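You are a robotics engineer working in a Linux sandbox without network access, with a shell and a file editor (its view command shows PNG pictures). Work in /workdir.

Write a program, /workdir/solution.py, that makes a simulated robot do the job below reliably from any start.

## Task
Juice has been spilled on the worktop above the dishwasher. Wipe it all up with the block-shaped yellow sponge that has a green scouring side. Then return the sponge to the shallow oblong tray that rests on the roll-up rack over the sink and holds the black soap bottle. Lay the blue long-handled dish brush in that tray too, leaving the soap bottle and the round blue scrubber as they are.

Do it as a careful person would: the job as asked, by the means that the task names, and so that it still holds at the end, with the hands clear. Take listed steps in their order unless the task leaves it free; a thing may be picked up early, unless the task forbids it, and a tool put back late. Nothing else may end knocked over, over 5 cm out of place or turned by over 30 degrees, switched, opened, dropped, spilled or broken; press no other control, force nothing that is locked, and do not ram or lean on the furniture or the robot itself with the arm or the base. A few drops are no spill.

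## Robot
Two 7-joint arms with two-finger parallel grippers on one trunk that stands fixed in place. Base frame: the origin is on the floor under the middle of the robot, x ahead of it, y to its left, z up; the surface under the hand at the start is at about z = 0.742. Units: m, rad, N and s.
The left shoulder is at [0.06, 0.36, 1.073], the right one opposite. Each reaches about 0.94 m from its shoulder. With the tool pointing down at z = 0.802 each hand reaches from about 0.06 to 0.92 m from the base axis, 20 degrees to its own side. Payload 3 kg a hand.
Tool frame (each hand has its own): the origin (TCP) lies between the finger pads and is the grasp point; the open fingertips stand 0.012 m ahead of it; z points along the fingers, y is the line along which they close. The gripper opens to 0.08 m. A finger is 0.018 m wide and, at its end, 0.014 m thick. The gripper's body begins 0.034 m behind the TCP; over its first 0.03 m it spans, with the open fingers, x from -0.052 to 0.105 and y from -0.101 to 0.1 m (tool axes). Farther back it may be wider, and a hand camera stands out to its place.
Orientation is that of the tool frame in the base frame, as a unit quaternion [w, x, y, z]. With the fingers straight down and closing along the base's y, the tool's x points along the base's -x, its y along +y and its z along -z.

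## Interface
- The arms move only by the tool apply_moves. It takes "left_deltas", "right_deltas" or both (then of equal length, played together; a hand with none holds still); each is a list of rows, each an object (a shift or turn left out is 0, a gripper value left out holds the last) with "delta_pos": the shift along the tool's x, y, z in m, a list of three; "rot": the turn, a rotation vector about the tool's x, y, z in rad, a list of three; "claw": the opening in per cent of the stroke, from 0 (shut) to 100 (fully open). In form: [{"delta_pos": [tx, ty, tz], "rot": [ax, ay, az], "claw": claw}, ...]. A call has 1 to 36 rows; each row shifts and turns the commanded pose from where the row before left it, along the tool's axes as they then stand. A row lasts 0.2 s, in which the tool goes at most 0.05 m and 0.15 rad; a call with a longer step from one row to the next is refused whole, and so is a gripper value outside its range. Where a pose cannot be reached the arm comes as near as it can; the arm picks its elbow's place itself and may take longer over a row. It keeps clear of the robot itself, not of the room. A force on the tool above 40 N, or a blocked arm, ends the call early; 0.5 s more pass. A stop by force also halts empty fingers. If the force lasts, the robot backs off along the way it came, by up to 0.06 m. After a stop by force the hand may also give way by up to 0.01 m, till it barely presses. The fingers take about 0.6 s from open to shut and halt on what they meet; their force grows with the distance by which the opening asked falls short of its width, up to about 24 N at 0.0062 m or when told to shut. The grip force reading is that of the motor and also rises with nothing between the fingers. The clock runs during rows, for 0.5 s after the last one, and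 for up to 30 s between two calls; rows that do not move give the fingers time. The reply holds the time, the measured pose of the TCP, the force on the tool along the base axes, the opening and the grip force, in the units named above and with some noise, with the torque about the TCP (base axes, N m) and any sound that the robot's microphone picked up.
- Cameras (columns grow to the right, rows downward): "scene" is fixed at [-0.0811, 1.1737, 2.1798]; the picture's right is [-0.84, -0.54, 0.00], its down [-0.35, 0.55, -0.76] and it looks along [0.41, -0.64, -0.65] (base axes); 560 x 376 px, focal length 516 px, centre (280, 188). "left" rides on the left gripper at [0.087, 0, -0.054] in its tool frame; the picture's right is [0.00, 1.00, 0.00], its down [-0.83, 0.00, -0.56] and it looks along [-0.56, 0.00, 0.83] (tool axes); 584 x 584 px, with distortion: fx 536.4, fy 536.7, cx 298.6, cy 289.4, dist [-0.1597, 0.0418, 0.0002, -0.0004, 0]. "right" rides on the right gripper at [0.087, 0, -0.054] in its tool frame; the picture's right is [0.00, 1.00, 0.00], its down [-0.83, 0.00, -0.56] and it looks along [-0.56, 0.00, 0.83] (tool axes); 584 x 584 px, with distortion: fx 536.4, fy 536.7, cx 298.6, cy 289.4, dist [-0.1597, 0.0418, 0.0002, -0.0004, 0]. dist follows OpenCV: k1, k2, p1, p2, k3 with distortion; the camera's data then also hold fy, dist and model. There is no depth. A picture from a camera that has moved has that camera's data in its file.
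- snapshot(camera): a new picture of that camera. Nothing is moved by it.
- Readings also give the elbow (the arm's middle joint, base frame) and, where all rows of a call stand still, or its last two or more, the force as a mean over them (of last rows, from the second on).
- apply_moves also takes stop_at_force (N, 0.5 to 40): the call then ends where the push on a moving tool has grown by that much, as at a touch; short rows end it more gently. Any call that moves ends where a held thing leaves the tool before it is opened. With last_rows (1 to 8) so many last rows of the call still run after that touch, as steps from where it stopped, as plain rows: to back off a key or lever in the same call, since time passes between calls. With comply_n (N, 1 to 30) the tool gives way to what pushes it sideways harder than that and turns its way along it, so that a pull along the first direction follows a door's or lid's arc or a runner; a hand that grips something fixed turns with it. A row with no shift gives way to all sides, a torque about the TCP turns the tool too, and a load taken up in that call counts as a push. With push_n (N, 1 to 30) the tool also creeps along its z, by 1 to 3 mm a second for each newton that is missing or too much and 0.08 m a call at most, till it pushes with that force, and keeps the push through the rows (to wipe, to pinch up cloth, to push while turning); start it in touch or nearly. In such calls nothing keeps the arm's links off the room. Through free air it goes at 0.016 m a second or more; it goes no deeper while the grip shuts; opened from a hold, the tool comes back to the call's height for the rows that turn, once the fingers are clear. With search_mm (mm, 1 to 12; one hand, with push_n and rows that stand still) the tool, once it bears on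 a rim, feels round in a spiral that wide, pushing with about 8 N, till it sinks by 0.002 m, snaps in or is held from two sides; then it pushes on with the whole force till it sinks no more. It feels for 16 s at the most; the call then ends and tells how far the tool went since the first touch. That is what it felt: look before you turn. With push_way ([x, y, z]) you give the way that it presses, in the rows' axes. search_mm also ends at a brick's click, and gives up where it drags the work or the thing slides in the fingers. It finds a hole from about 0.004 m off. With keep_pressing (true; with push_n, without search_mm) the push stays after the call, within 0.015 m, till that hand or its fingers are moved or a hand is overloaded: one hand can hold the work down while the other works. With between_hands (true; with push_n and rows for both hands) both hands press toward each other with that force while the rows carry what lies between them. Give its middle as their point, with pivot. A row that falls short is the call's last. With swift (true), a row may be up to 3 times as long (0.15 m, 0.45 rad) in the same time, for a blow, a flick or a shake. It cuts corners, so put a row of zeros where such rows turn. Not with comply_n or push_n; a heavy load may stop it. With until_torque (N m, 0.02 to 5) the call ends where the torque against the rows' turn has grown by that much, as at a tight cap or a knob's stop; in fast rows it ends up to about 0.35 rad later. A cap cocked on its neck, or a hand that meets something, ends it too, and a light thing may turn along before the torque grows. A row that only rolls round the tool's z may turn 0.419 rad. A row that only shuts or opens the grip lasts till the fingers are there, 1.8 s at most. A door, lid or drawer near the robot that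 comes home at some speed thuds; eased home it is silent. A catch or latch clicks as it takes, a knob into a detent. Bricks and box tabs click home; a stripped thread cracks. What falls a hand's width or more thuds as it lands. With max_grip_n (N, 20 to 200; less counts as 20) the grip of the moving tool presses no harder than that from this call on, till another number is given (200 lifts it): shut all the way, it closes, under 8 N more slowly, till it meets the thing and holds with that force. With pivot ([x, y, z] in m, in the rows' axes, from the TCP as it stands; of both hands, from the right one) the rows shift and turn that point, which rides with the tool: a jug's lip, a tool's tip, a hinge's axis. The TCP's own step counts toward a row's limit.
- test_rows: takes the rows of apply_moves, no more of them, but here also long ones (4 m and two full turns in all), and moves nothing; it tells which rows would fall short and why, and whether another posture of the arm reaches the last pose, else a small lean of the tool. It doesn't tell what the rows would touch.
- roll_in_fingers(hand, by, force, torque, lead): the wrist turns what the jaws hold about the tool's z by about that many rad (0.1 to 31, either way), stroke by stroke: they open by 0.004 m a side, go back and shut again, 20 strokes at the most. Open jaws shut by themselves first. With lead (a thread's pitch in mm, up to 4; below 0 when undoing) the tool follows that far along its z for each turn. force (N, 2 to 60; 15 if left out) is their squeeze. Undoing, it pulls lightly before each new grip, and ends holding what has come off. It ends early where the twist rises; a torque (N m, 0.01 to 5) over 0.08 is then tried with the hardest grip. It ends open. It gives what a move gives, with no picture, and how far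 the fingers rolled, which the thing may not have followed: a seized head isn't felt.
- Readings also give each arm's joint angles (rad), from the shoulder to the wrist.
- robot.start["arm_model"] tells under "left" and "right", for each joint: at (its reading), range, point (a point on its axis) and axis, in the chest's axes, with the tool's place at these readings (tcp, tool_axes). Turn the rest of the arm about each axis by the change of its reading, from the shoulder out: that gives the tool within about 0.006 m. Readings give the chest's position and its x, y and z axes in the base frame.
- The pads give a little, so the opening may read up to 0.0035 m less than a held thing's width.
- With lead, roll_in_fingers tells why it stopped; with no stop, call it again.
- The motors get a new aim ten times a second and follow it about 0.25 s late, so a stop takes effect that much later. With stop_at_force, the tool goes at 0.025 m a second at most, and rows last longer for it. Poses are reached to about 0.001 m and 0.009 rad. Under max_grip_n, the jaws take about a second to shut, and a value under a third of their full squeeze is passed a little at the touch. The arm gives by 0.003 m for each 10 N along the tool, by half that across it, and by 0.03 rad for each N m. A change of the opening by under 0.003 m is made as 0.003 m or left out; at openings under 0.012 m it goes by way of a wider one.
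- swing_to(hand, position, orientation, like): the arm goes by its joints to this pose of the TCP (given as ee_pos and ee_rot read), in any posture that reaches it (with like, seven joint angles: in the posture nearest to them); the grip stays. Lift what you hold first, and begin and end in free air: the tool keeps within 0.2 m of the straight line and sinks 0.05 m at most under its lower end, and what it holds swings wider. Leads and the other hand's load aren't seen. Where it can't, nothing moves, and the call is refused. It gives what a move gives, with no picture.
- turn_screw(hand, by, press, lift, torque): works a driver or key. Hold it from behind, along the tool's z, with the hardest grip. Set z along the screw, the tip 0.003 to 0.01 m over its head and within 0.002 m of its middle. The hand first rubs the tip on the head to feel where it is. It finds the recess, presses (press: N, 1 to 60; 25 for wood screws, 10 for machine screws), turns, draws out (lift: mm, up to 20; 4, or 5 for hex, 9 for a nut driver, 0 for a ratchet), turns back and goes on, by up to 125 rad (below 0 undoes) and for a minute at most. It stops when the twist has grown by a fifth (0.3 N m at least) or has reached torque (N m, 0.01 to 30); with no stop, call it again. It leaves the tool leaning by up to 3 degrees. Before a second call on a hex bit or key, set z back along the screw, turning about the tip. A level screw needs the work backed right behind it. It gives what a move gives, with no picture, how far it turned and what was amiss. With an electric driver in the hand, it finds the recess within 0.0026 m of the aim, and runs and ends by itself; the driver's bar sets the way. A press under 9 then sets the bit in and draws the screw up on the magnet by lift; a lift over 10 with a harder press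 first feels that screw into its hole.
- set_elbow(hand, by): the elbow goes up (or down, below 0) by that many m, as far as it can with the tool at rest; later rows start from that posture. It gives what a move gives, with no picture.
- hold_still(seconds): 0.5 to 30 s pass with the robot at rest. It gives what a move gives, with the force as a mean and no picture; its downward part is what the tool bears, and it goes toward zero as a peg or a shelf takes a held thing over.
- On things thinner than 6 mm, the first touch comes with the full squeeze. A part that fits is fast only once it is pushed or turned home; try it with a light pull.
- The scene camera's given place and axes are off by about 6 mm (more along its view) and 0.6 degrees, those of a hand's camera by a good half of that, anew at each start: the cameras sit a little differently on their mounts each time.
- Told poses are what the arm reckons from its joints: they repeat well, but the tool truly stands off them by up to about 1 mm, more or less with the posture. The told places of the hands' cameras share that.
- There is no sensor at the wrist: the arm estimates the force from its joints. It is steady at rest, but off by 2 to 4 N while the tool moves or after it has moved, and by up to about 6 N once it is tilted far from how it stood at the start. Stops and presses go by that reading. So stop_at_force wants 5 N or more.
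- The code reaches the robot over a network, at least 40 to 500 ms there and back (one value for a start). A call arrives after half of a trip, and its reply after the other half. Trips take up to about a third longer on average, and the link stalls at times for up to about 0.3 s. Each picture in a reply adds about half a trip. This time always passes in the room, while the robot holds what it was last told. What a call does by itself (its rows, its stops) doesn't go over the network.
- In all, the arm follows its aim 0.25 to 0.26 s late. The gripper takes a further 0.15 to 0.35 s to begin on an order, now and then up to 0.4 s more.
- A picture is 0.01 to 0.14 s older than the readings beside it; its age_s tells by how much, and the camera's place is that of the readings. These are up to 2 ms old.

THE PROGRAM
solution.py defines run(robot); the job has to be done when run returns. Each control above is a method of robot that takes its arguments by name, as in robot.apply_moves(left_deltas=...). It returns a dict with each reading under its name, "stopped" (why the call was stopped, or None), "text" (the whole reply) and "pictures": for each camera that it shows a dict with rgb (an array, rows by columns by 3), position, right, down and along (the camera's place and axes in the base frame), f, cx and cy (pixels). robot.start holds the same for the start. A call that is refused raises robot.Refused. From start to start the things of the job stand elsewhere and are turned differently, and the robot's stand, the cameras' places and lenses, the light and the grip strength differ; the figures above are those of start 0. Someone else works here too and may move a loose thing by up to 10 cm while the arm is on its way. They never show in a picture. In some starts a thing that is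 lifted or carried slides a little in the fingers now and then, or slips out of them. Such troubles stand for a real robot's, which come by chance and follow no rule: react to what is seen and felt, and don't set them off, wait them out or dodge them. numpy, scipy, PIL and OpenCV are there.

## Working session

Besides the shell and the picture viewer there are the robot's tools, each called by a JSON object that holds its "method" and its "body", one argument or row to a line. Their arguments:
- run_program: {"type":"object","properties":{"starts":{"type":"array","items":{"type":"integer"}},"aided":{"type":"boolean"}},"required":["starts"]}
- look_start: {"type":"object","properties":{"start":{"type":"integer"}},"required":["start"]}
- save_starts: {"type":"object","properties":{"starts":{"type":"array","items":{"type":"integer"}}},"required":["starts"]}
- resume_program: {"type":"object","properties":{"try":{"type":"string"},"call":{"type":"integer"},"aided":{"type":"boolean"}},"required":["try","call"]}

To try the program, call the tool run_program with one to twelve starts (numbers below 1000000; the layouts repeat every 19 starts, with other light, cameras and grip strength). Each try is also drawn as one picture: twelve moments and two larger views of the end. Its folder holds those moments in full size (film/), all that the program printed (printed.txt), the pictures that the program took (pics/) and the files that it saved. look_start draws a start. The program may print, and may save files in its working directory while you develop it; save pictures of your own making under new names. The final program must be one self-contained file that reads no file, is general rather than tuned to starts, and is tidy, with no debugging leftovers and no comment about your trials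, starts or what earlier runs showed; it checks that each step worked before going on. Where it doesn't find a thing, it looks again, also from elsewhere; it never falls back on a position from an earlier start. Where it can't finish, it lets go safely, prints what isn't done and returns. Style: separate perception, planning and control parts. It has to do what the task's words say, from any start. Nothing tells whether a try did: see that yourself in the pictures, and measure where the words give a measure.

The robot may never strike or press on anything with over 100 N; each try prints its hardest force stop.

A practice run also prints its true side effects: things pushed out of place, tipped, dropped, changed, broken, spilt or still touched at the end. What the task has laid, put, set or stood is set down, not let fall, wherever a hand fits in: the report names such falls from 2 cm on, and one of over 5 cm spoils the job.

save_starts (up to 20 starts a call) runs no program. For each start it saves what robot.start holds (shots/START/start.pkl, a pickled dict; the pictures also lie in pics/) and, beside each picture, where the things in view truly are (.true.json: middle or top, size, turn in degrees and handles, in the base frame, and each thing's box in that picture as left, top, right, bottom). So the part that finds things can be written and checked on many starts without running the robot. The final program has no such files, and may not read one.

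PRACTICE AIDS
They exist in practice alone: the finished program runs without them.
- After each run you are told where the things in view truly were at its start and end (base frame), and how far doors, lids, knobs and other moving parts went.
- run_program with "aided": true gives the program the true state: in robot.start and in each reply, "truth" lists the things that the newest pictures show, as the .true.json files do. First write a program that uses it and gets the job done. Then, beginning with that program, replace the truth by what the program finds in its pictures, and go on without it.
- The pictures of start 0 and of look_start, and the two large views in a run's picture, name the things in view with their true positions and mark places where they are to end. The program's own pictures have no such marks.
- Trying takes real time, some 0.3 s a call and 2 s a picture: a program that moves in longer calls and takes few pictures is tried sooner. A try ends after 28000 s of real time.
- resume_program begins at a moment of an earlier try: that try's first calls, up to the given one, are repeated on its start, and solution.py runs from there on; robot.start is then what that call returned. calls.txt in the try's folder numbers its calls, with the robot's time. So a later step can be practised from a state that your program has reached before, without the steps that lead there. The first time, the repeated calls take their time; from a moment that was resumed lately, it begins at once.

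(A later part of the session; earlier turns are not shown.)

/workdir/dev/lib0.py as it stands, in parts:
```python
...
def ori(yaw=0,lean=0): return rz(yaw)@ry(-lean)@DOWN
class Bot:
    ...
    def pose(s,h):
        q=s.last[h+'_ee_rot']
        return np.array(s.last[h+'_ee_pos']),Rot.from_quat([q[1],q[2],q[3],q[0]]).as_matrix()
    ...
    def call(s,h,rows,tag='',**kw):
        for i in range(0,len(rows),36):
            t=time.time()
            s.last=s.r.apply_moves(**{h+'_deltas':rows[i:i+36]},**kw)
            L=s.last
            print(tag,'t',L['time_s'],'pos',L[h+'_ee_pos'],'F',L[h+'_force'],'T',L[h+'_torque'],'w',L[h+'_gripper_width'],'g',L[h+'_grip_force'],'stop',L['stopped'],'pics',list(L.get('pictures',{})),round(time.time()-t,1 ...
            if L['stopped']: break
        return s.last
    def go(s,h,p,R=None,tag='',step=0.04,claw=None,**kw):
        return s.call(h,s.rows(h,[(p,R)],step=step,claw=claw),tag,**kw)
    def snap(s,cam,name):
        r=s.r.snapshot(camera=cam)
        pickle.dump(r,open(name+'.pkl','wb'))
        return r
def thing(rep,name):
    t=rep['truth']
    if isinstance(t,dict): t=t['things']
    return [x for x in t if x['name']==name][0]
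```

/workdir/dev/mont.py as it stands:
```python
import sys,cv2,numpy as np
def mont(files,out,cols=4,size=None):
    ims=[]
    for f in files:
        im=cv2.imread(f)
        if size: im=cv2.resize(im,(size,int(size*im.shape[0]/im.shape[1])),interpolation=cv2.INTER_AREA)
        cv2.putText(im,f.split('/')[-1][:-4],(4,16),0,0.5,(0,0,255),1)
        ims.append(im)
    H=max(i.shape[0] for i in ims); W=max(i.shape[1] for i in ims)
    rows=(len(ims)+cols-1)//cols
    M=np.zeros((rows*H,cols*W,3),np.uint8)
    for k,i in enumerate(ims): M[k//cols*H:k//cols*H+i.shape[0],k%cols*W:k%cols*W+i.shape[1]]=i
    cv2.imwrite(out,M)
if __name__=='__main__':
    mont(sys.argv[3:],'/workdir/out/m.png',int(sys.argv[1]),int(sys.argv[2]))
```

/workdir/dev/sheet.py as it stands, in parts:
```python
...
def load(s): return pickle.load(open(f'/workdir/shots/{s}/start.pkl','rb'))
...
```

View /workdir/out/m.png

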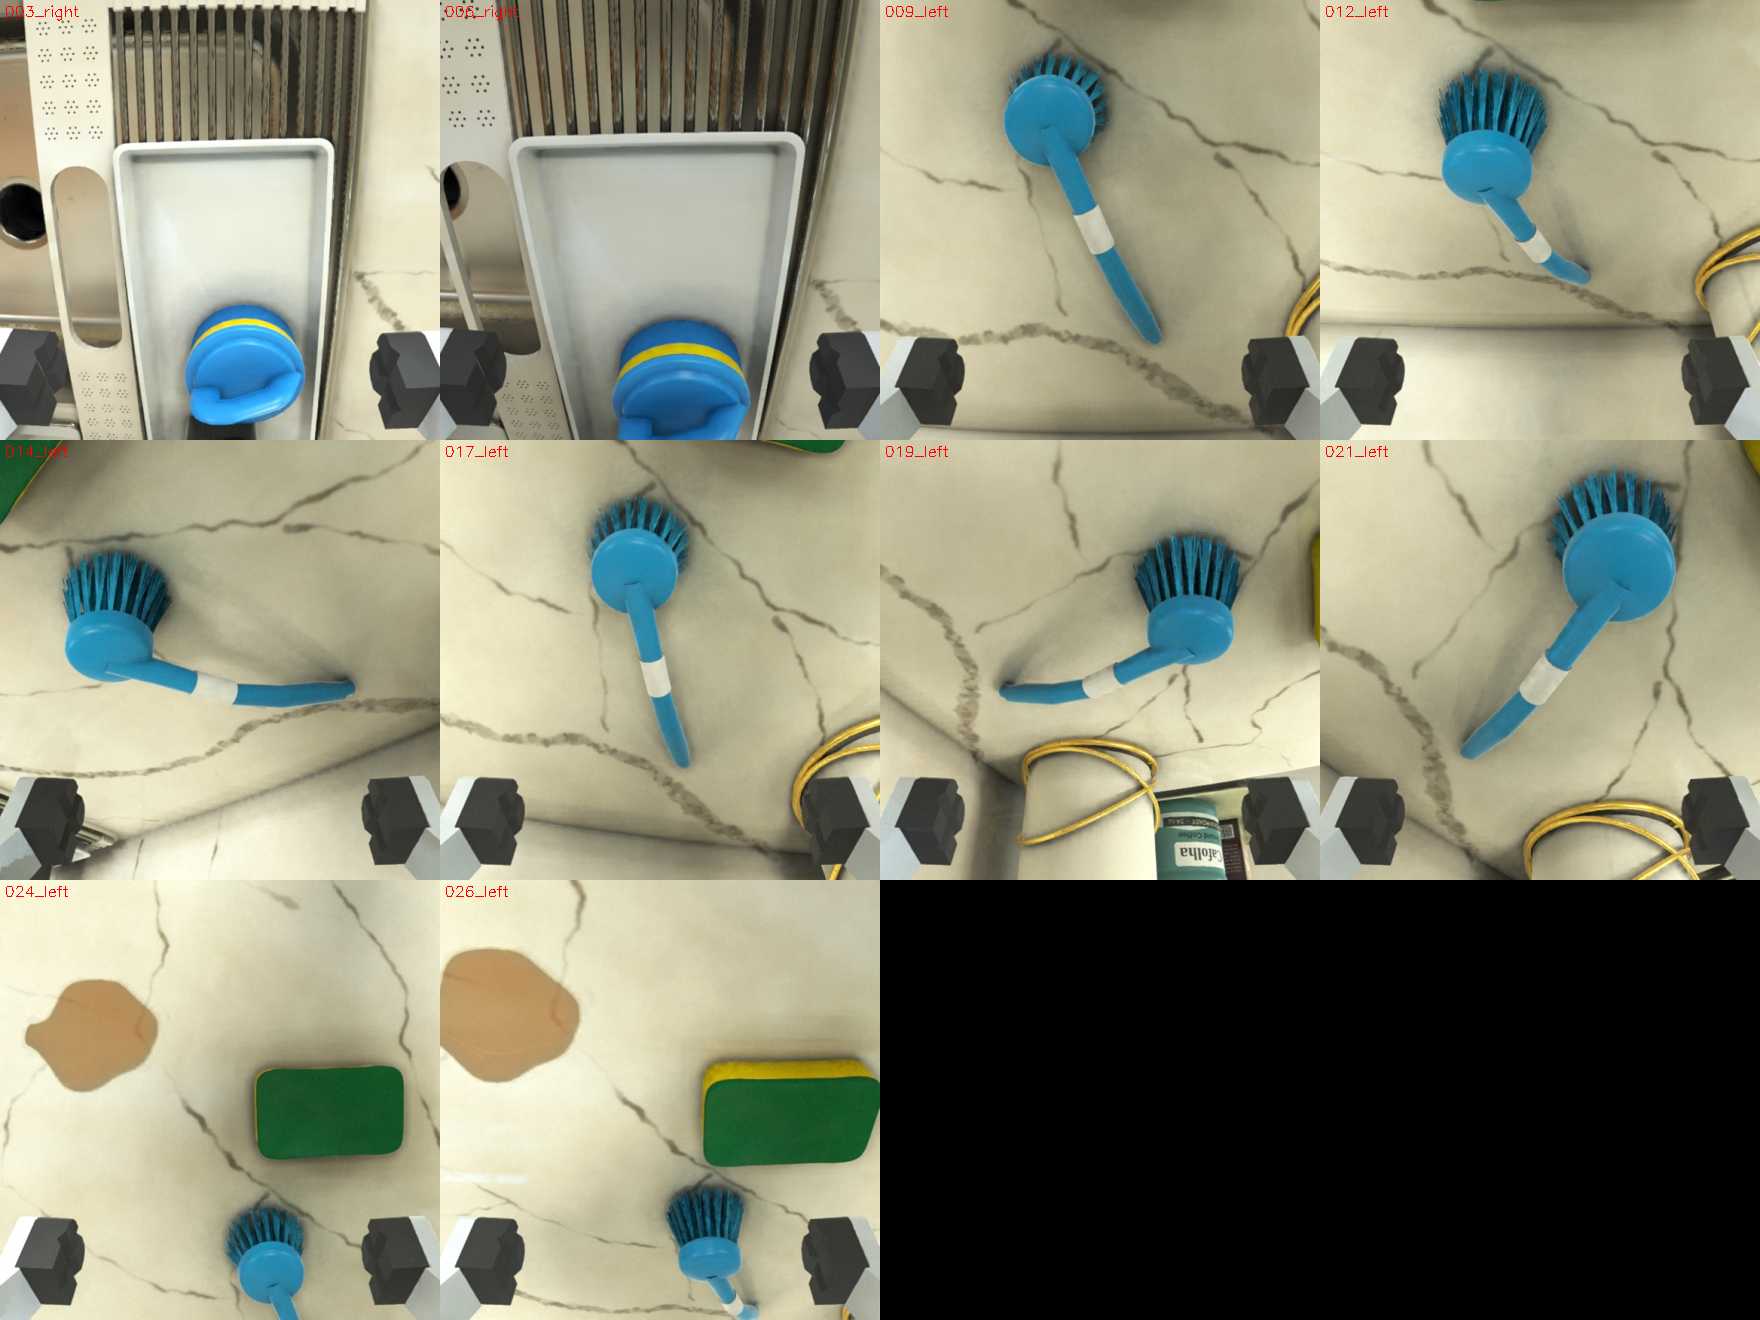

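```bash
cd /workdir; cat > dev/e2.py <<'E'
def run(robot):
    b=Bot(robot)
    sp=np.array(thing(robot.start,'sponge')['centre'])
    R=ori(np.radians(-88),0)
    b.go('right',[0.5,-0.15,1.15],ori(0.9,0.2))
    b.go('left',[sp[0],sp[1],1.02],R)
    b.go('left',[sp[0],sp[1],0.937],R,step=0.02)
    b.snap('left','pre')
    r=b.call('left',[{'claw':0}],'close',max_grip_n=20)
    r=b.call('left',[{},{},{}],'wait')
    b.snap('left','held0')
    b.go('left',[sp[0],sp[1],0.98],R,step=0.02)
    r=b.snap('left','held1'); print(thing(r,'sponge'))
    b.go('left',[0.545,0.08,0.97],ori(0,0))
    r=b.snap('left','held2'); print(thing(r,'sponge'))
    b.go('left',[0.545,0.08,0.945],ori(0,0),step=0.02)
    r=b.go('left',[0.545,0.08,0.925],ori(0,0),step=0.004,stop_at_force=5); print(r['text'])
    r=b.snap('left','down'); print(thing(r,'sponge'))
    b.snap('right','r0')
    r=b.call('left',[{},{},{}]+[{'delta_pos':[0,0.012,0]}]*15,'wipe',push_n=6); print(r['text'])
    r=b.snap('left','w1'); print(thing(r,'sponge'))
    b.snap('right','r1')
    r=b.call('left',[{'delta_pos':[0,-0.012,0]}]*15,'wipe',push_n=6)
    p,R=b.pose('left')
    b.go('left',p+[0,0,0.03],R)
    b.go('left',[0.5,0.3,1.05],R)
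    b.snap('right','r2'); b.snap('scene','s2'); 
    b.go('left',[0.48,0.18,1.1],ori(0,-0.3))
    r=b.snap('left','after'); print([t for t in r['truth'] if t['name']!='rack rod'])
E
cat dev/lib0.py dev/e2.py > solution.py
```

```text
(no output)
```

{"method": "run_program", "body": {
  "starts": [0],
  "aided": true
}}

```text
start 0: the program ran to its end; ended at 34 s after 25 calls; force stops 0; side effects: sponge is still touched; picture: runs/004_start0/film.png
truly, at the start (base frame, m): sponge middle [0.58, 0.35, 0.929]; dish brush middle [0.769, 0.334, 0.94], turned -159.0 degrees; scrubber grip middle [0.778, -0.138, 1.0], turned -78.0 degrees; soap pump middle [0.892, -0.166, 1.147], slid to -0.0 (shut 0.0, open 0.011); rack rod middle [0.703, -0.122, 0.925], turned to 0.0 degrees (shut 0.0, open 42.0); rack rod middle [0.703, -0.137, 0.925], turned to 0.0 degrees (shut 0.0, open 42.0); rack rod middle [0.703, -0.107, 0.925], turned to 0.0 degrees (shut 0.0, open 42.0); rack rod middle [0.703, -0.152, 0.925], turned to -0.0 degrees (shut 0.0, open 42.0); rack rod middle [0.703, -0.092, 0.925], turned to -0.0 degrees (shut 0.0, open 42.0); rack rod middle [0.703, -0.167, 0.925], turned to -0.0 degrees (shut 0.0, open 42.0); rack rod middle [0.703, -0.077, 0.925], turned to -0.0 degrees (shut 0.0, open 42.0); rack rod middle [0.703, -0.182, 0.925], turned to 0.0 degrees (shut 0.0, open 42.0); rack rod middle [0.703, -0.061, 0.925], turned to 0.0 degrees (shut 0.0, open 42.0); pot scrubber middle [0.778, -0.138, 0.953]; rack rod middle [0.703, -0.197, 0.925], turned to -0.0 degrees (shut 0.0, open 42.0); rack rod middle [0.703, -0.046, 0.925], turned to -0.0 degrees (shut 0.0, open 42.0)
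truly, at the end (base frame, m): sponge middle [0.476, 0.181, 1.085]; sponge tray top [0.757, -0.153, 0.932], turned -90.0 degrees; dish brush middle [0.769, 0.334, 0.94], turned -159.0 degrees; rack rod middle [0.703, -0.152, 0.925], turned to -0.0 degrees (shut 0.0, open 42.0); rack rod middle [0.703, -0.137, 0.925], turned to 0.0 degrees (shut 0.0, open 42.0); rack rod middle [0.703, -0.167, 0.925], turned to -0.0 degrees (shut 0.0, open 42.0); rack rod middle [0.703, -0.122, 0.925], turned to 0.0 degrees (shut 0.0, open 42.0); rack rod middle [0.703, -0.182, 0.925], turned to 0.0 degrees (shut 0.0, open 42.0); dishwasher start button middle [0.346, 0.038, 0.866], slid to -0.0 (shut 0.0, open 0.002); rack rod middle [0.703, -0.107, 0.925], turned to 0.0 degrees (shut 0.0, open 42.0); rack rod middle [0.703, -0.197, 0.925], turned to -0.0 degrees (shut 0.0, open 42.0); rack rod middle [0.703, -0.092, 0.925], turned to -0.0 degrees (shut 0.0, open 42.0); rack rod middle [0.703, -0.212, 0.925], turned to 0.0 degrees (shut 0.0, open 42.0); rack rod middle [0.703, -0.077, 0.925], turned to -0.0 degrees (shut 0.0, open 42.0); rack rod middle [0.703, -0.228, 0.925], turned to -0.0 degrees (shut 0.0, open 42.0); rack rod middle [0.703, -0.061, 0.925], turned to 0.0 degrees (shut 0.0, open 42.0)
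truly, parts that move: soap pump slides from 0 (shut) to 11 (open) mm: -0 at the start, -0 to -0 on the way, -0 at the end; rack rod turns from 0 (shut) to 42 (open) degrees: 0 at the start, 0 to 0 on the way, 0 at the end; rack rod turns from 0 (shut) to 42 (open) degrees: 0 at the start, 0 to 0 on the way, 0 at the end; rack rod turns from 0 (shut) to 42 (open) degrees: 0 at the start, 0 to 0 on the way, 0 at the end; rack rod turns from 0 (shut) to 42 (open) degrees: -0 at the start, -0 to -0 on the way, -0 at the end; rack rod turns from 0 (shut) to 42 (open) degrees: -0 at the start, -0 to -0 on the way, -0 at the end; rack rod turns from 0 (shut) to 42 (open) degrees: -0 at the start, -0 to -0 on the way, -0 at the end; rack rod turns from 0 (shut) to 42 (open) degrees: -0 at the start, -0 to -0 on the way, -0 at the end
[-0.0001, 0.0, 1.0]]
stopped in row 4 (left hand): the force on the tool changed by as much as was asked; the commanded pose now lies on the row's line, as far along as the tool got
{'name': 'sponge', 'centre': [0.546, 0.08, 0.931], 'corners': [[0.594, 0.05, 0.927], [0.593, 0.111, 0.927], [0.497, 0.109, 0.927], [0.498, 0.048, 0.927]], 'top_z': 0.947}
wipe t 23.6 pos [0.5443, 0.2587, 0.938] F [0.0, -3.0, 5.5] T [0.05, 0.18, 0.09] w 0.0231 g 17.5 stop None pics [] 15.6
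time_s: 23.6
left_ee_pos: [0.5443, 0.2587, 0.938]
left_ee_rot: [-0.001, -0.002, 1.0, -0.001]
left_force: [0.0, -3.0, 5.5]
left_torque: [0.05, 0.18, 0.09]
left_gripper_width: 0.0231
left_grip_force: 17.5
left_joint angles: [0.201, 0.044, 0.005, 2.396, 0.003, 0.702, 0.208]
left_elbow: [0.154, 0.34, 1.3849]
right_ee_pos: [0.5002, -0.1502, 1.1499]
right_ee_rot: [0.091, -0.433, 0.896, 0.043]
right_force: [1.2, -1.1, 1.5]
right_torque: [0.13, 0.15, 0.19]
right_gripper_width: 0.08
right_grip_force: 0.0
right_joint angles: [0.375, -0.328, 0.037, 2.267, 0.122, 1.028, -0.543]
right_elbow: [0.037, -0.3661, 1.3991]
left joints allow a turn about the tool's z of: [3.84, -1.745]
chest position: [-0.0001, -0.0001, 1.0729]
chest axes: [[1.0, 0.0, 0.0001], [0.0, 1.0, 0.0001], [-0.0001, -0.0001, 1.0]]
{'name': 'sponge', 'centre': [0.544, 0.258, 0.93], 'corners': [[0.592, 0.228, 0.928], [0.592, 0.289, 0.939], [0.495, 0.286, 0.939], [0.498, 0.226, 0.928]], 'top_z': 0.946}
wipe t 27.6 pos [0.5457, 0.0811, 0.9376] F [-0.9, 2.6, 5.0] T [0.04, 0.1, 0.11] w 0.0231 g 17.6 stop None pics [] 13.7
 t 28.5 pos [0.5451, 0.0797, 0.9643] F [0.0, 0.3, 0.2] T [-0.05, 0.12, 0.13] w 0.0226 g 16.5 stop None pics [] 3.2
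 t 31.3 pos [0.5002, 0.2993, 1.0509] F [0.0, 1.0, 0.7] T [-0.04, 0.14, 0.1] w 0.0226 g 15.9 stop None pics [] 11.4
 t 33.9 pos [0.4805, 0.1809, 1.099] F [-0.7, 0.9, 1.0] T [-0.09, -0.1, 0.15] w 0.0226 g 15.6 stop None pics [] 8.2
[{'name': 'sponge', 'centre': [0.476, 0.181, 1.085], 'corners': [[0.527, 0.154, 1.081], [0.526, 0.21, 1.081], [0.43, 0.211, 1.096], [0.43, 0.15, 1.096]], 'top_z': 1.113}, {'name': 'sponge tray', 'top': [0.757, -0.153, 0.932], 'size': [0.15, 0.34], 'yaw': -90.0}, {'name': 'dish brush', 'centre': [0.769, 0.334, 0.94], 'size': [0.216, 0.054, 0.064], 'yaw': -159.0, 'tilt': 6, 'foot_top_z': [0.896, 0.984]}, {'name': 'dishwasher start button', 'centre': [0.346, 0.038, 0.866], 'handles': [[0.346, 0.038, 0.868]], 'moves': 'slides', 'axis': [0.0, 0.0, -1.0], 'now': -0.0, 'shut_open': [0.0, 0.002]}]
```

```bash
cd /workdir; grep -E ' t |^\{' runs/004_start0/printed.txt | cut -c1-200 | head -14; python3 dev/mont.py 4 440 $(ls runs/004_start0/pics/*.png | grep -v 000_)
```

```text
 t 2.2 pos [0.5, -0.1503, 1.1499] F [-0.8, -0.1, -0.3] T [0.14, -0.03, 0.06] w 0.08 g 0.0 stop None pics [] 4.1
 t 5.6 pos [0.5797, 0.35, 1.0206] F [-1.0, 1.0, 1.1] T [-0.1, 0.01, 0.12] w 0.08 g 0.0 stop None pics [] 5.9
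 t 7.3 pos [0.5808, 0.3501, 0.9372] F [-0.2, 0.2, 0.4] T [-0.06, 0.07, 0.1] w 0.08 g 0.1 stop None pics [] 4.2
close t 10.1 pos [0.5804, 0.3498, 0.9389] F [-0.8, -0.4, 3.4] T [0.05, 0.03, 0.05] w 0.0271 g 13.0 stop None pics [] 9.8
wait t 11.3 pos [0.5808, 0.3499, 0.9388] F [-1.0, -0.2, 5.1] T [0.04, 0.03, 0.09] w 0.0231 g 16.9 stop None pics [] 6.0
 t 12.9 pos [0.5793, 0.35, 0.9776] F [-1.3, 0.0, -0.1] T [0.15, 0.07, 0.16] w 0.0226 g 15.7 stop None pics [] 7.0
{'name': 'sponge', 'centre': [0.58, 0.35, 0.964], 'corners': [[0.612, 0.304, 0.959], [0.608, 0.398, 0.96], [0.547, 0.396, 0.96], [0.551, 0.301, 0.961]], 'top_z': 0.982}
 t 16.3 pos [0.5457, 0.0799, 0.9715] F [-1.3, 1.7, 0.6] T [-0.2, -0.07, 0.11] w 0.0226 g 15.6 stop None pics [] 15.2
{'name': 'sponge', 'centre': [0.546, 0.08, 0.957], 'corners': [[0.593, 0.049, 0.954], [0.593, 0.11, 0.953], [0.499, 0.11, 0.953], [0.498, 0.049, 0.953]], 'top_z': 0.976}
 t 17.6 pos [0.5452, 0.0802, 0.9451] F [0.0, 0.6, 2.4] T [-0.01, 0.12, 0.13] w 0.0226 g 16.3 stop None pics [] 5.8
 t 19.0 pos [0.5457, 0.0797, 0.9411] F [-1.0, 0.3, 4.2] T [-0.09, 0.03, 0.1] w 0.0229 g 16.3 stop stopped in row 4 (left hand): the force on the tool changed by as much as was asked; the commanded pos
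{'name': 'sponge', 'centre': [0.546, 0.08, 0.931], 'corners': [[0.594, 0.05, 0.927], [0.593, 0.111, 0.927], [0.497, 0.109, 0.927], [0.498, 0.048, 0.927]], 'top_z': 0.947}
wipe t 23.6 pos [0.5443, 0.2587, 0.938] F [0.0, -3.0, 5.5] T [0.05, 0.18, 0.09] w 0.0231 g 17.5 stop None pics [] 15.6
{'name': 'sponge', 'centre': [0.544, 0.258, 0.93], 'corners': [[0.592, 0.228, 0.928], [0.592, 0.289, 0.939], [0.495, 0.286, 0.939], [0.498, 0.226, 0.928]], 'top_z': 0.946}
```

View /workdir/out/m.png

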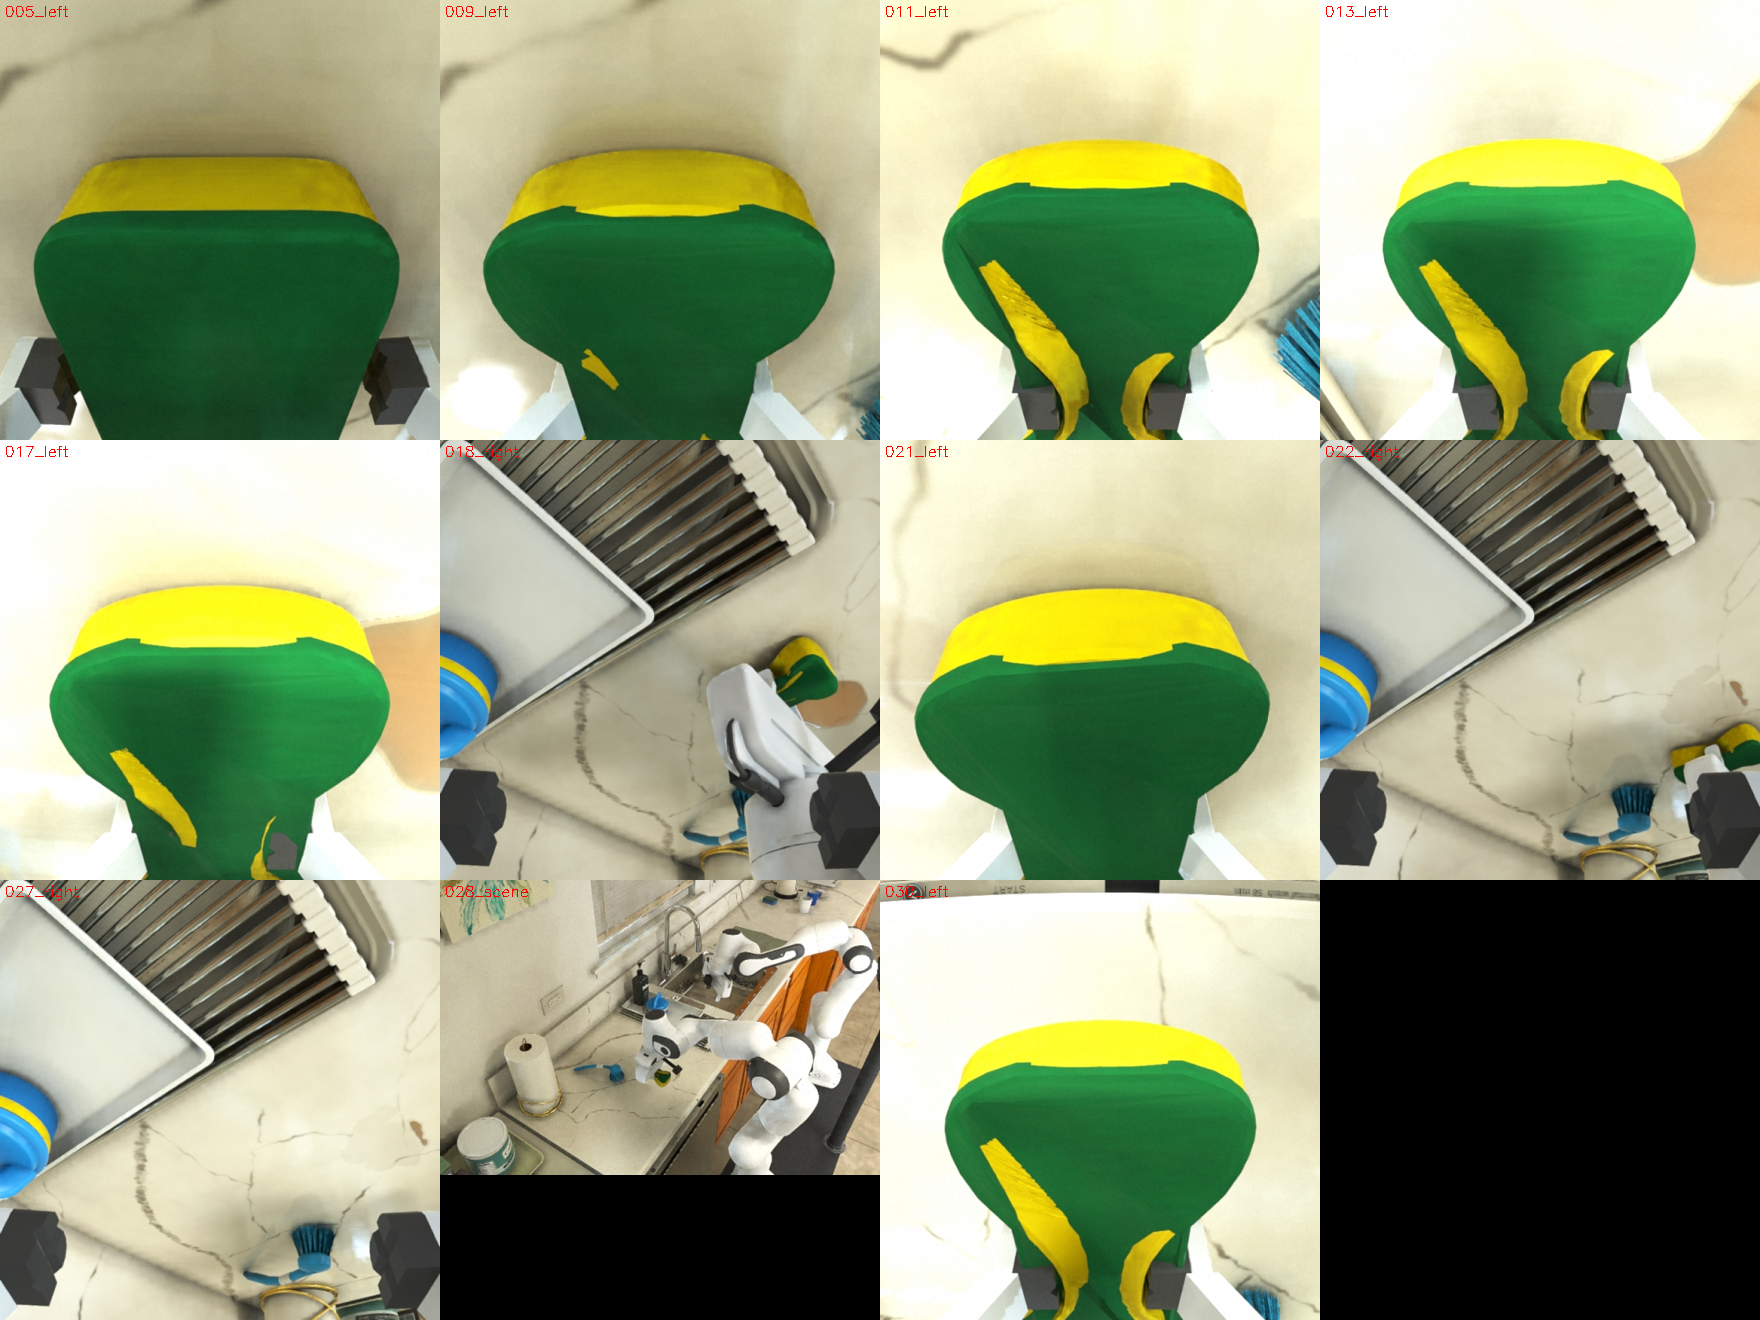

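```bash
cd /workdir; cat > dev/cam.py <<'E'
import numpy as np,cv2,json
def loadpic(f):
    c=json.load(open(f[:-4]+'.json')); c['rgb']=cv2.imread(f)[...,::-1].copy(); return c
def proj(c,P):
    P=np.asarray(P,float)-np.array(c['position'])
    x=P@np.array(c['right']);y=P@np.array(c['down']);z=P@np.array(c['along'])
    x,y=x/z,y/z
    if 'dist' in c:
        k1,k2,p1,p2,k3=c['dist']; r=x*x+y*y; g=1+k1*r+k2*r*r+k3*r**3
        x,y=x*g+2*p1*x*y+p2*(r+2*x*x),y*g+p1*(r+2*y*y)+2*p2*x*y
    return np.stack([c['f']*x+c['cx'],c.get('fy',c['f'])*y+c['cy']],-1)
def rect(c,x0,x1,y0,y1,z,res=0.0005):
    X,Y=np.meshgrid(np.arange(x0,x1,res),np.arange(y0,y1,res),indexing='ij')
    uv=proj(c,np.stack([X,Y,X*0+z],-1)).astype(np.float32)
    return cv2.remap(c['rgb'],uv[...,0],uv[...,1],cv2.INTER_LINEAR)
E
python3 - <<'E'
import sys; sys.path.insert(0,'dev')
from cam import *
ims=[rect(loadpic(f),0.44,0.64,0.07,0.27,0.915) for f in ['runs/003_start0/pics/024_left.png','runs/004_start0/pics/022_right.png','runs/004_start0/pics/027_right.png']]
cv2.imwrite('out/m.png',np.hstack(ims)[...,::-1])
E
```

```text
(no output)
```

View /workdir/out/m.png

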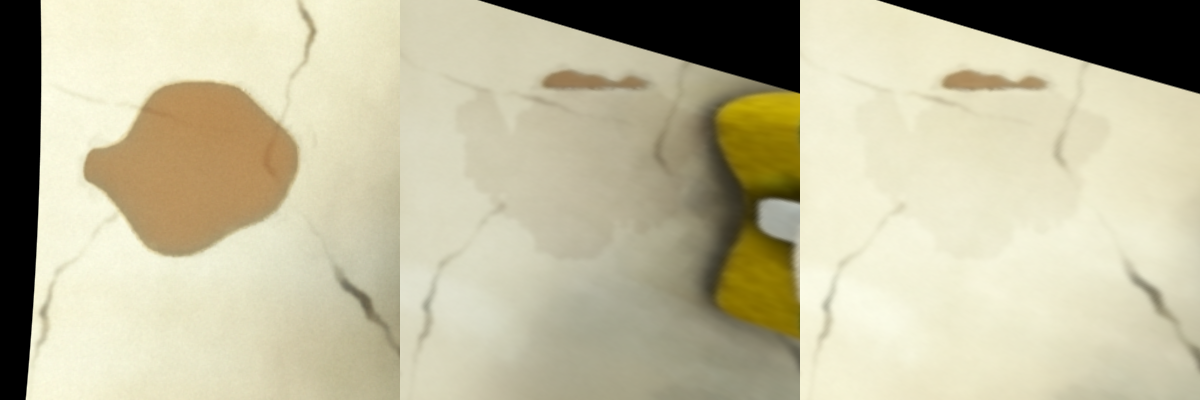

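```bash
cd /workdir; cat > dev/e3.py <<'E'
def run(robot):
    b=Bot(robot)
    sp=np.array(thing(robot.start,'sponge')['centre'])
    R=ori(np.radians(-88),0)
    b.go('right',[0.48,-0.13,1.15],ori(1.4,0.2))
    b.go('left',[sp[0],sp[1],1.02],R)
    b.go('left',[sp[0],sp[1],0.936],R,step=0.02)
    b.snap('right','r_before')
    for c in (80,70,60):
        r=b.call('left',[{'claw':c}],'close')
    r=b.call('left',[{},{},{}],'wait')
    b.go('left',[sp[0],sp[1],0.96],R,step=0.02)
    r=b.snap('left','held1'); print(thing(r,'sponge'))
    b.go('left',[0.524,0.07,0.96],ori(0,0))
    r=b.go('left',[0.524,0.07,0.925],ori(0,0),step=0.004,stop_at_force=5)
    r=b.snap('left','down'); print(thing(r,'sponge'))
    r=b.call('left',[{},{},{}]+[{'delta_pos':[0,0.012,0]}]*17,'wipe',push_n=6)
    r=b.snap('left','w1'); print(thing(r,'sponge'))
    p,R=b.pose('left')
    b.go('left',p+[0,0,0.03],R); b.go('left',p+[0,0.1,0.03],R)
    b.snap('right','r1')
    robot.hold_still(seconds=15)
    b.snap('right','r2')
    b.go('left',p+[0,0,0.01],R);  b.go('left',p,R)
    for i in range(2):
        r=b.call('left',[{'delta_pos':[0,-0.012,0]}]*17+[{'delta_pos':[0,0.012,0]}]*17,'wipe',push_n=6)
    p,R=b.pose('left')
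    b.go('left',p+[0,0,0.03],R); b.go('left',p+[0,0.1,0.03],R)
    b.snap('right','r3')
    b.go('left',[0.524,0.28,0.96],R)
    r=b.go('left',[0.524,0.28,0.925],ori(0,0),step=0.004,stop_at_force=5)
    r=b.call('left',[{'claw':100}],'open')
    robot.hold_still(seconds=5)
    r=b.snap('left','rel'); print(thing(r,'sponge'))
    r=b.call('left',[{'claw':0}],'close',max_grip_n=20)
    r=b.call('left',[{},{},{},{},{},{},{},{}],'wait')
    p,R=b.pose('left')
    b.go('left',p+[0,0,0.03],R); b.go('left',p+[0,0.12,0.03],R)
    b.snap('right','r4')
E
cat dev/lib0.py dev/e3.py > solution.py
```

```text
(no output)
```

{"method": "run_program", "body": {
  "starts": [0],
  "aided": true
}}

```text
start 0: the program ran to its end; ended at 81 s after 37 calls; force stops 0; side effects: sponge is still touched; picture: runs/005_start0/film.png
truly, at the start (base frame, m): sponge middle [0.58, 0.35, 0.929]; dish brush middle [0.769, 0.334, 0.94], turned -159.0 degrees; scrubber grip middle [0.778, -0.138, 1.0], turned -78.0 degrees; soap pump middle [0.892, -0.166, 1.147], slid to -0.0 (shut 0.0, open 0.011); rack rod middle [0.703, -0.122, 0.925], turned to 0.0 degrees (shut 0.0, open 42.0); rack rod middle [0.703, -0.137, 0.925], turned to 0.0 degrees (shut 0.0, open 42.0); rack rod middle [0.703, -0.107, 0.925], turned to 0.0 degrees (shut 0.0, open 42.0); rack rod middle [0.703, -0.152, 0.925], turned to -0.0 degrees (shut 0.0, open 42.0); rack rod middle [0.703, -0.092, 0.925], turned to -0.0 degrees (shut 0.0, open 42.0); rack rod middle [0.703, -0.167, 0.925], turned to -0.0 degrees (shut 0.0, open 42.0); rack rod middle [0.703, -0.077, 0.925], turned to -0.0 degrees (shut 0.0, open 42.0); rack rod middle [0.703, -0.182, 0.925], turned to 0.0 degrees (shut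 0.0, open 42.0); rack rod middle [0.703, -0.061, 0.925], turned to 0.0 degrees (shut 0.0, open 42.0); pot scrubber middle [0.778, -0.138, 0.953]; rack rod middle [0.703, -0.197, 0.925], turned to -0.0 degrees (shut 0.0, open 42.0); rack rod middle [0.703, -0.046, 0.925], turned to -0.0 degrees (shut 0.0, open 42.0)
truly, at the end (base frame, m): sponge middle [0.525, 0.4, 0.958]; dish brush middle [0.769, 0.334, 0.94], turned -159.0 degrees; rack rod middle [0.703, -0.137, 0.925], turned to 0.0 degrees (shut 0.0, open 42.0); rack rod middle [0.703, -0.122, 0.925], turned to 0.0 degrees (shut 0.0, open 42.0); rack rod middle [0.703, -0.152, 0.925], turned to -0.0 degrees (shut 0.0, open 42.0); rack rod middle [0.703, -0.107, 0.925], turned to 0.0 degrees (shut 0.0, open 42.0); rack rod middle [0.703, -0.167, 0.925], turned to -0.0 degrees (shut 0.0, open 42.0); rack rod middle [0.703, -0.092, 0.925], turned to -0.0 degrees (shut 0.0, open 42.0); rack rod middle [0.703, -0.182, 0.925], turned to 0.0 degrees (shut 0.0, open 42.0); rack rod middle [0.703, -0.077, 0.925], turned to -0.0 degrees (shut 0.0, open 42.0); rack rod middle [0.703, -0.197, 0.925], turned to -0.0 degrees (shut 0.0, open 42.0); rack rod middle [0.703, -0.061, 0.925], turned to 0.0 degrees (shut 0.0, open 42.0); rack rod middle [0.703, -0.212, 0.925], turned to 0.0 degrees (shut 0.0, open 42.0); rack rod middle [0.703, -0.046, 0.925], turned to -0.0 degrees (shut 0.0, open 42.0); rack rod middle [0.703, -0.228, 0.925], turned to -0.0 degrees (shut 0.0, open 42.0); rack rod middle [0.703, -0.243, 0.925], turned to -0.0 degrees (shut 0.0, open 42.0)
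truly, parts that move: soap pump slides from 0 (shut) to 11 (open) mm: -0 at the start, -0 to -0 on the way, -0 at the end; rack rod turns from 0 (shut) to 42 (open) degrees: 0 at the start, 0 to 0 on the way, 0 at the end; rack rod turns from 0 (shut) to 42 (open) degrees: 0 at the start, 0 to 0 on the way, 0 at the end; rack rod turns from 0 (shut) to 42 (open) degrees: 0 at the start, 0 to 0 on the way, 0 at the end; rack rod turns from 0 (shut) to 42 (open) degrees: -0 at the start, -0 to -0 on the way, -0 at the end; rack rod turns from 0 (shut) to 42 (open) degrees: -0 at the start, -0 to -0 on the way, -0 at the end; rack rod turns from 0 (shut) to 42 (open) degrees: -0 at the start, -0 to -0 on the way, -0 at the end; rack rod turns from 0 (shut) to 42 (open) degrees: -0 at the start, -0 to -0 on the way, -0 at the end
 0.07, 0.929], 'corners': [[0.577, 0.042, 0.925], [0.575, 0.101, 0.925], [0.474, 0.099, 0.925], [0.475, 0.04, 0.925]], 'top_z': 0.944}
wipe t 24.8 pos [0.5235, 0.2733, 0.9318] F [-0.8, -4.2, 5.2] T [0.15, -0.02, 0.04] w 0.0497 g 5.1 stop None pics [] 17.0
{'name': 'sponge', 'centre': [0.524, 0.272, 0.929], 'corners': [[0.575, 0.243, 0.925], [0.574, 0.303, 0.939], [0.473, 0.301, 0.939], [0.474, 0.241, 0.925]], 'top_z': 0.944}
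 t 25.8 pos [0.5229, 0.274, 0.9586] F [-0.6, -0.7, 0.0] T [0.19, 0.04, 0.09] w 0.0495 g 4.8 stop None pics [] 3.2
 t 27.1 pos [0.5238, 0.3735, 0.9625] F [-1.2, 0.5, 0.8] T [-0.08, -0.06, 0.13] w 0.0495 g 4.2 stop None pics [] 4.1
 t 44.5 pos [0.523, 0.2731, 0.9414] F [-0.3, 0.5, 0.9] T [-0.04, 0.09, 0.15] w 0.0495 g 4.2 stop None pics [] 4.8
 t 45.3 pos [0.5242, 0.2736, 0.934] F [-2.4, 0.2, 3.6] T [0.12, 0.04, 0.06] w 0.0497 g 5.2 stop None pics [] 2.4
wipe t 52.7 pos [0.5246, 0.2719, 0.9304] F [-0.8, -3.3, 6.0] T [-0.02, -0.03, 0.13] w 0.0497 g 5.3 stop None pics [] 25.6
wipe t 60.2 pos [0.5246, 0.2718, 0.9295] F [-0.4, -4.0, 6.6] T [0.06, -0.08, 0.15] w 0.0497 g 4.9 stop None pics [] 25.3
 t 61.0 pos [0.5235, 0.2736, 0.9563] F [0.0, 0.2, -0.1] T [-0.03, -0.05, 0.09] w 0.0496 g 4.6 stop None pics [] 3.6
 t 62.4 pos [0.5253, 0.3722, 0.9596] F [-1.0, -0.9, 0.4] T [0.18, -0.02, 0.17] w 0.0496 g 4.8 stop None pics [] 4.6
 t 63.8 pos [0.5241, 0.2792, 0.96] F [0.1, 0.1, -0.2] T [0.01, 0.09, 0.11] w 0.0496 g 4.9 stop None pics [] 5.6
 t 66.3 pos [0.5245, 0.2801, 0.9333] F [-0.7, 0.8, 2.5] T [0.02, -0.08, 0.0] w 0.0491 g 5.1 stop stopped in row 9 (left hand): the force on the tool changed by as much as was asked; the commanded pose now lies on the row's line, as far along as the tool got pics [] 8.2
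open t 67.6 pos [0.5235, 0.2802, 0.9321] F [-0.1, 0.7, 1.1] T [0.05, -0.02, 0.15] w 0.08 g 0.2 stop None pics [] 4.4
{'name': 'sponge', 'centre': [0.525, 0.28, 0.929], 'corners': [[0.576, 0.251, 0.939], [0.576, 0.31, 0.939], [0.474, 0.309, 0.939], [0.474, 0.251, 0.939]], 'top_z': 0.943}
close t 76.2 pos [0.5237, 0.2803, 0.9325] F [-0.2, -0.2, 1.6] T [0.11, -0.05, 0.18] w 0.0268 g 13.6 stop None pics [] 6.4
wait t 78.5 pos [0.5239, 0.28, 0.9329] F [0.4, 0.3, 1.4] T [0.0, 0.01, 0.15] w 0.0243 g 17.3 stop None pics [] 6.8
 t 79.3 pos [0.5236, 0.2803, 0.9617] F [-0.9, 0.2, -0.7] T [0.0, -0.05, 0.17] w 0.0243 g 17.2 stop None pics [] 4.0
 t 80.5 pos [0.5238, 0.3998, 0.9633] F [-0.5, -0.1, -0.6] T [0.12, 0.0, 0.13] w 0.0243 g 17.2 stop None pics [] 5.2
```

```bash
cd /workdir; grep -E ' t |^\{' runs/005_start0/printed.txt | cut -c1-130 | sed -n 3,12p; ls runs/005_start0/pics/*.png; python3 - <<'E'
import sys,glob; sys.path.insert(0,'dev')
from cam import *
fs=sorted(glob.glob('runs/005_start0/pics/*right.png'))[1:]
ims=[rect(loadpic(f),0.44,0.62,0.02,0.34,0.915,0.0007) for f in fs]
ims=[np.clip((i.astype(float)-np.median(i,axis=(0,1)))*3+160,0,255).astype(np.uint8) for i in ims]
l=[cv2.resize(loadpic(f)['rgb'],(ims[0].shape[0],)*2) for f in sorted(glob.glob('runs/005_start0/pics/*left.png'))[1:]]
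l0=np.zeros_like(ims[0]); l0[:,:l[0].shape[1]]=l[0]
ims.append(l0)
cv2.imwrite('out/m.png',np.vstack([np.hstack(ims[:3]),np.hstack(ims[3:6])])[...,::-1])
E
```

```text
 t 7.9 pos [0.5801, 0.3504, 0.9358] F [-0.9, -0.3, 1.8] T [0.05, -0.06, 0.13] w 0.08 g 0.1 stop None pics [] 3.2
close t 9.3 pos [0.5801, 0.3504, 0.9359] F [-1.0, -0.4, 1.8] T [0.05, -0.06, 0.13] w 0.0641 g 0.1 stop None pics [] 3.1
close t 10.6 pos [0.5801, 0.3504, 0.9361] F [-0.9, -0.4, 2.4] T [0.05, -0.06, 0.13] w 0.0555 g 3.3 stop None pics [] 3.4
close t 11.6 pos [0.5802, 0.3504, 0.936] F [-1.1, -0.6, 2.6] T [0.1, -0.08, 0.13] w 0.0496 g 5.4 stop None pics [] 3.4
wait t 12.8 pos [0.5801, 0.3504, 0.9359] F [-1.1, -0.5, 2.6] T [0.09, -0.08, 0.13] w 0.0496 g 4.8 stop None pics [] 4.9
 t 13.9 pos [0.5797, 0.3505, 0.9595] F [-1.4, 0.0, 0.1] T [-0.11, -0.09, -0.01] w 0.0495 g 5.0 stop None pics [] 4.8
{'name': 'sponge', 'centre': [0.58, 0.35, 0.951], 'corners': [[0.611, 0.3, 0.946], [0.608, 0.401, 0.947], [0.549, 0.4, 0.947], [0.
 t 17.5 pos [0.5246, 0.0693, 0.9616] F [-0.5, 0.3, -0.4] T [0.04, 0.11, 0.08] w 0.0495 g 4.0 stop None pics [] 12.3
 t 20.0 pos [0.5242, 0.0705, 0.935] F [-0.9, -0.3, 1.5] T [-0.02, -0.12, 0.12] w 0.0496 g 4.9 stop stopped in row 9 (left hand): t
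{'name': 'sponge', 'centre': [0.525, 0.07, 0.929], 'corners': [[0.577, 0.042, 0.925], [0.575, 0.101, 0.925], [0.474, 0.099, 0.925]
runs/005_start0/pics/000_left.png
runs/005_start0/pics/000_right.png
runs/005_start0/pics/000_scene.png
runs/005_start0/pics/005_right.png
runs/005_start0/pics/012_left.png
runs/005_start0/pics/016_left.png
runs/005_start0/pics/019_left.png
runs/005_start0/pics/022_right.png
runs/005_start0/pics/025_right.png
runs/005_start0/pics/034_right.png
runs/005_start0/pics/041_left.png
runs/005_start0/pics/047_right.png
```

View /workdir/out/m.png

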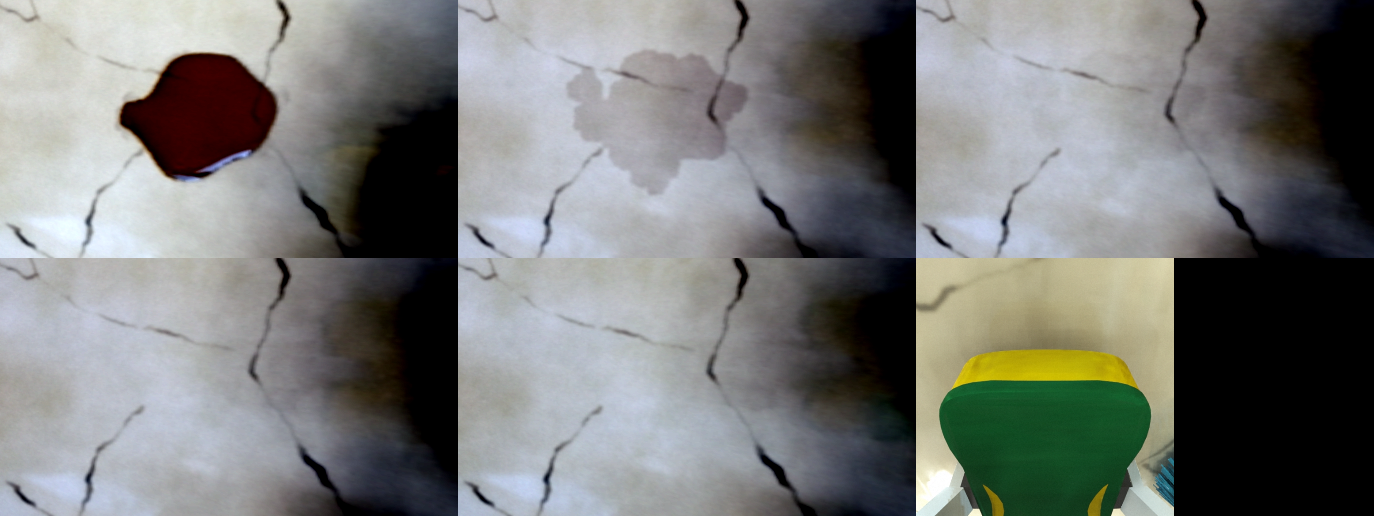

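```bash
cd /workdir; python3 - <<'E'
import sys,glob; sys.path.insert(0,'dev')
from cam import *
out=[]
for f,z in [('runs/003_start0/pics/003_right.png',0.947),('runs/003_start0/pics/006_right.png',0.947),('shots/0/pics/000_right.png',0.947),('shots/0/pics/000_right.png',0.932)]:
    im=rect(loadpic(f),0.54,0.98,-0.27,-0.04,z,0.0005)
    for x in np.arange(0.55,0.98,0.05):
        r=int((x-0.54)/0.0005); cv2.line(im,(0,r),(12,r),(255,0,0),1); cv2.putText(im,'%.2f'%x,(14,r+4),0,0.4,(255,0,0),1)
    for y in np.arange(-0.25,-0.04,0.05):
        c=int((y+0.27)/0.0005); cv2.line(im,(c,0),(c,12),(255,0,0),1); cv2.putText(im,'%.2f'%y,(c-20,24),0,0.4,(255,0,0),1)
    R=np.array([[np.cos(0.035),-np.sin(0.035)],[np.sin(0.035),np.cos(0.035)]])
    for hx,hy,RR in [(0.185,0.091,R)]:
        P=np.array([[hx,hy],[hx,-hy],[-hx,-hy],[-hx,hy]])@RR.T+[0.757,-0.153]
        cv2.polylines(im,[np.round(np.stack([(P[:,1]+0.27)/0.0005,(P[:,0]-0.54)/0.0005],1)).astype(np.int32)],True,(255,0,255),1)
    out.append(im)
cv2.imwrite('out/m.png',np.hstack(out)[...,::-1])
E
```

```text
(no output)
```

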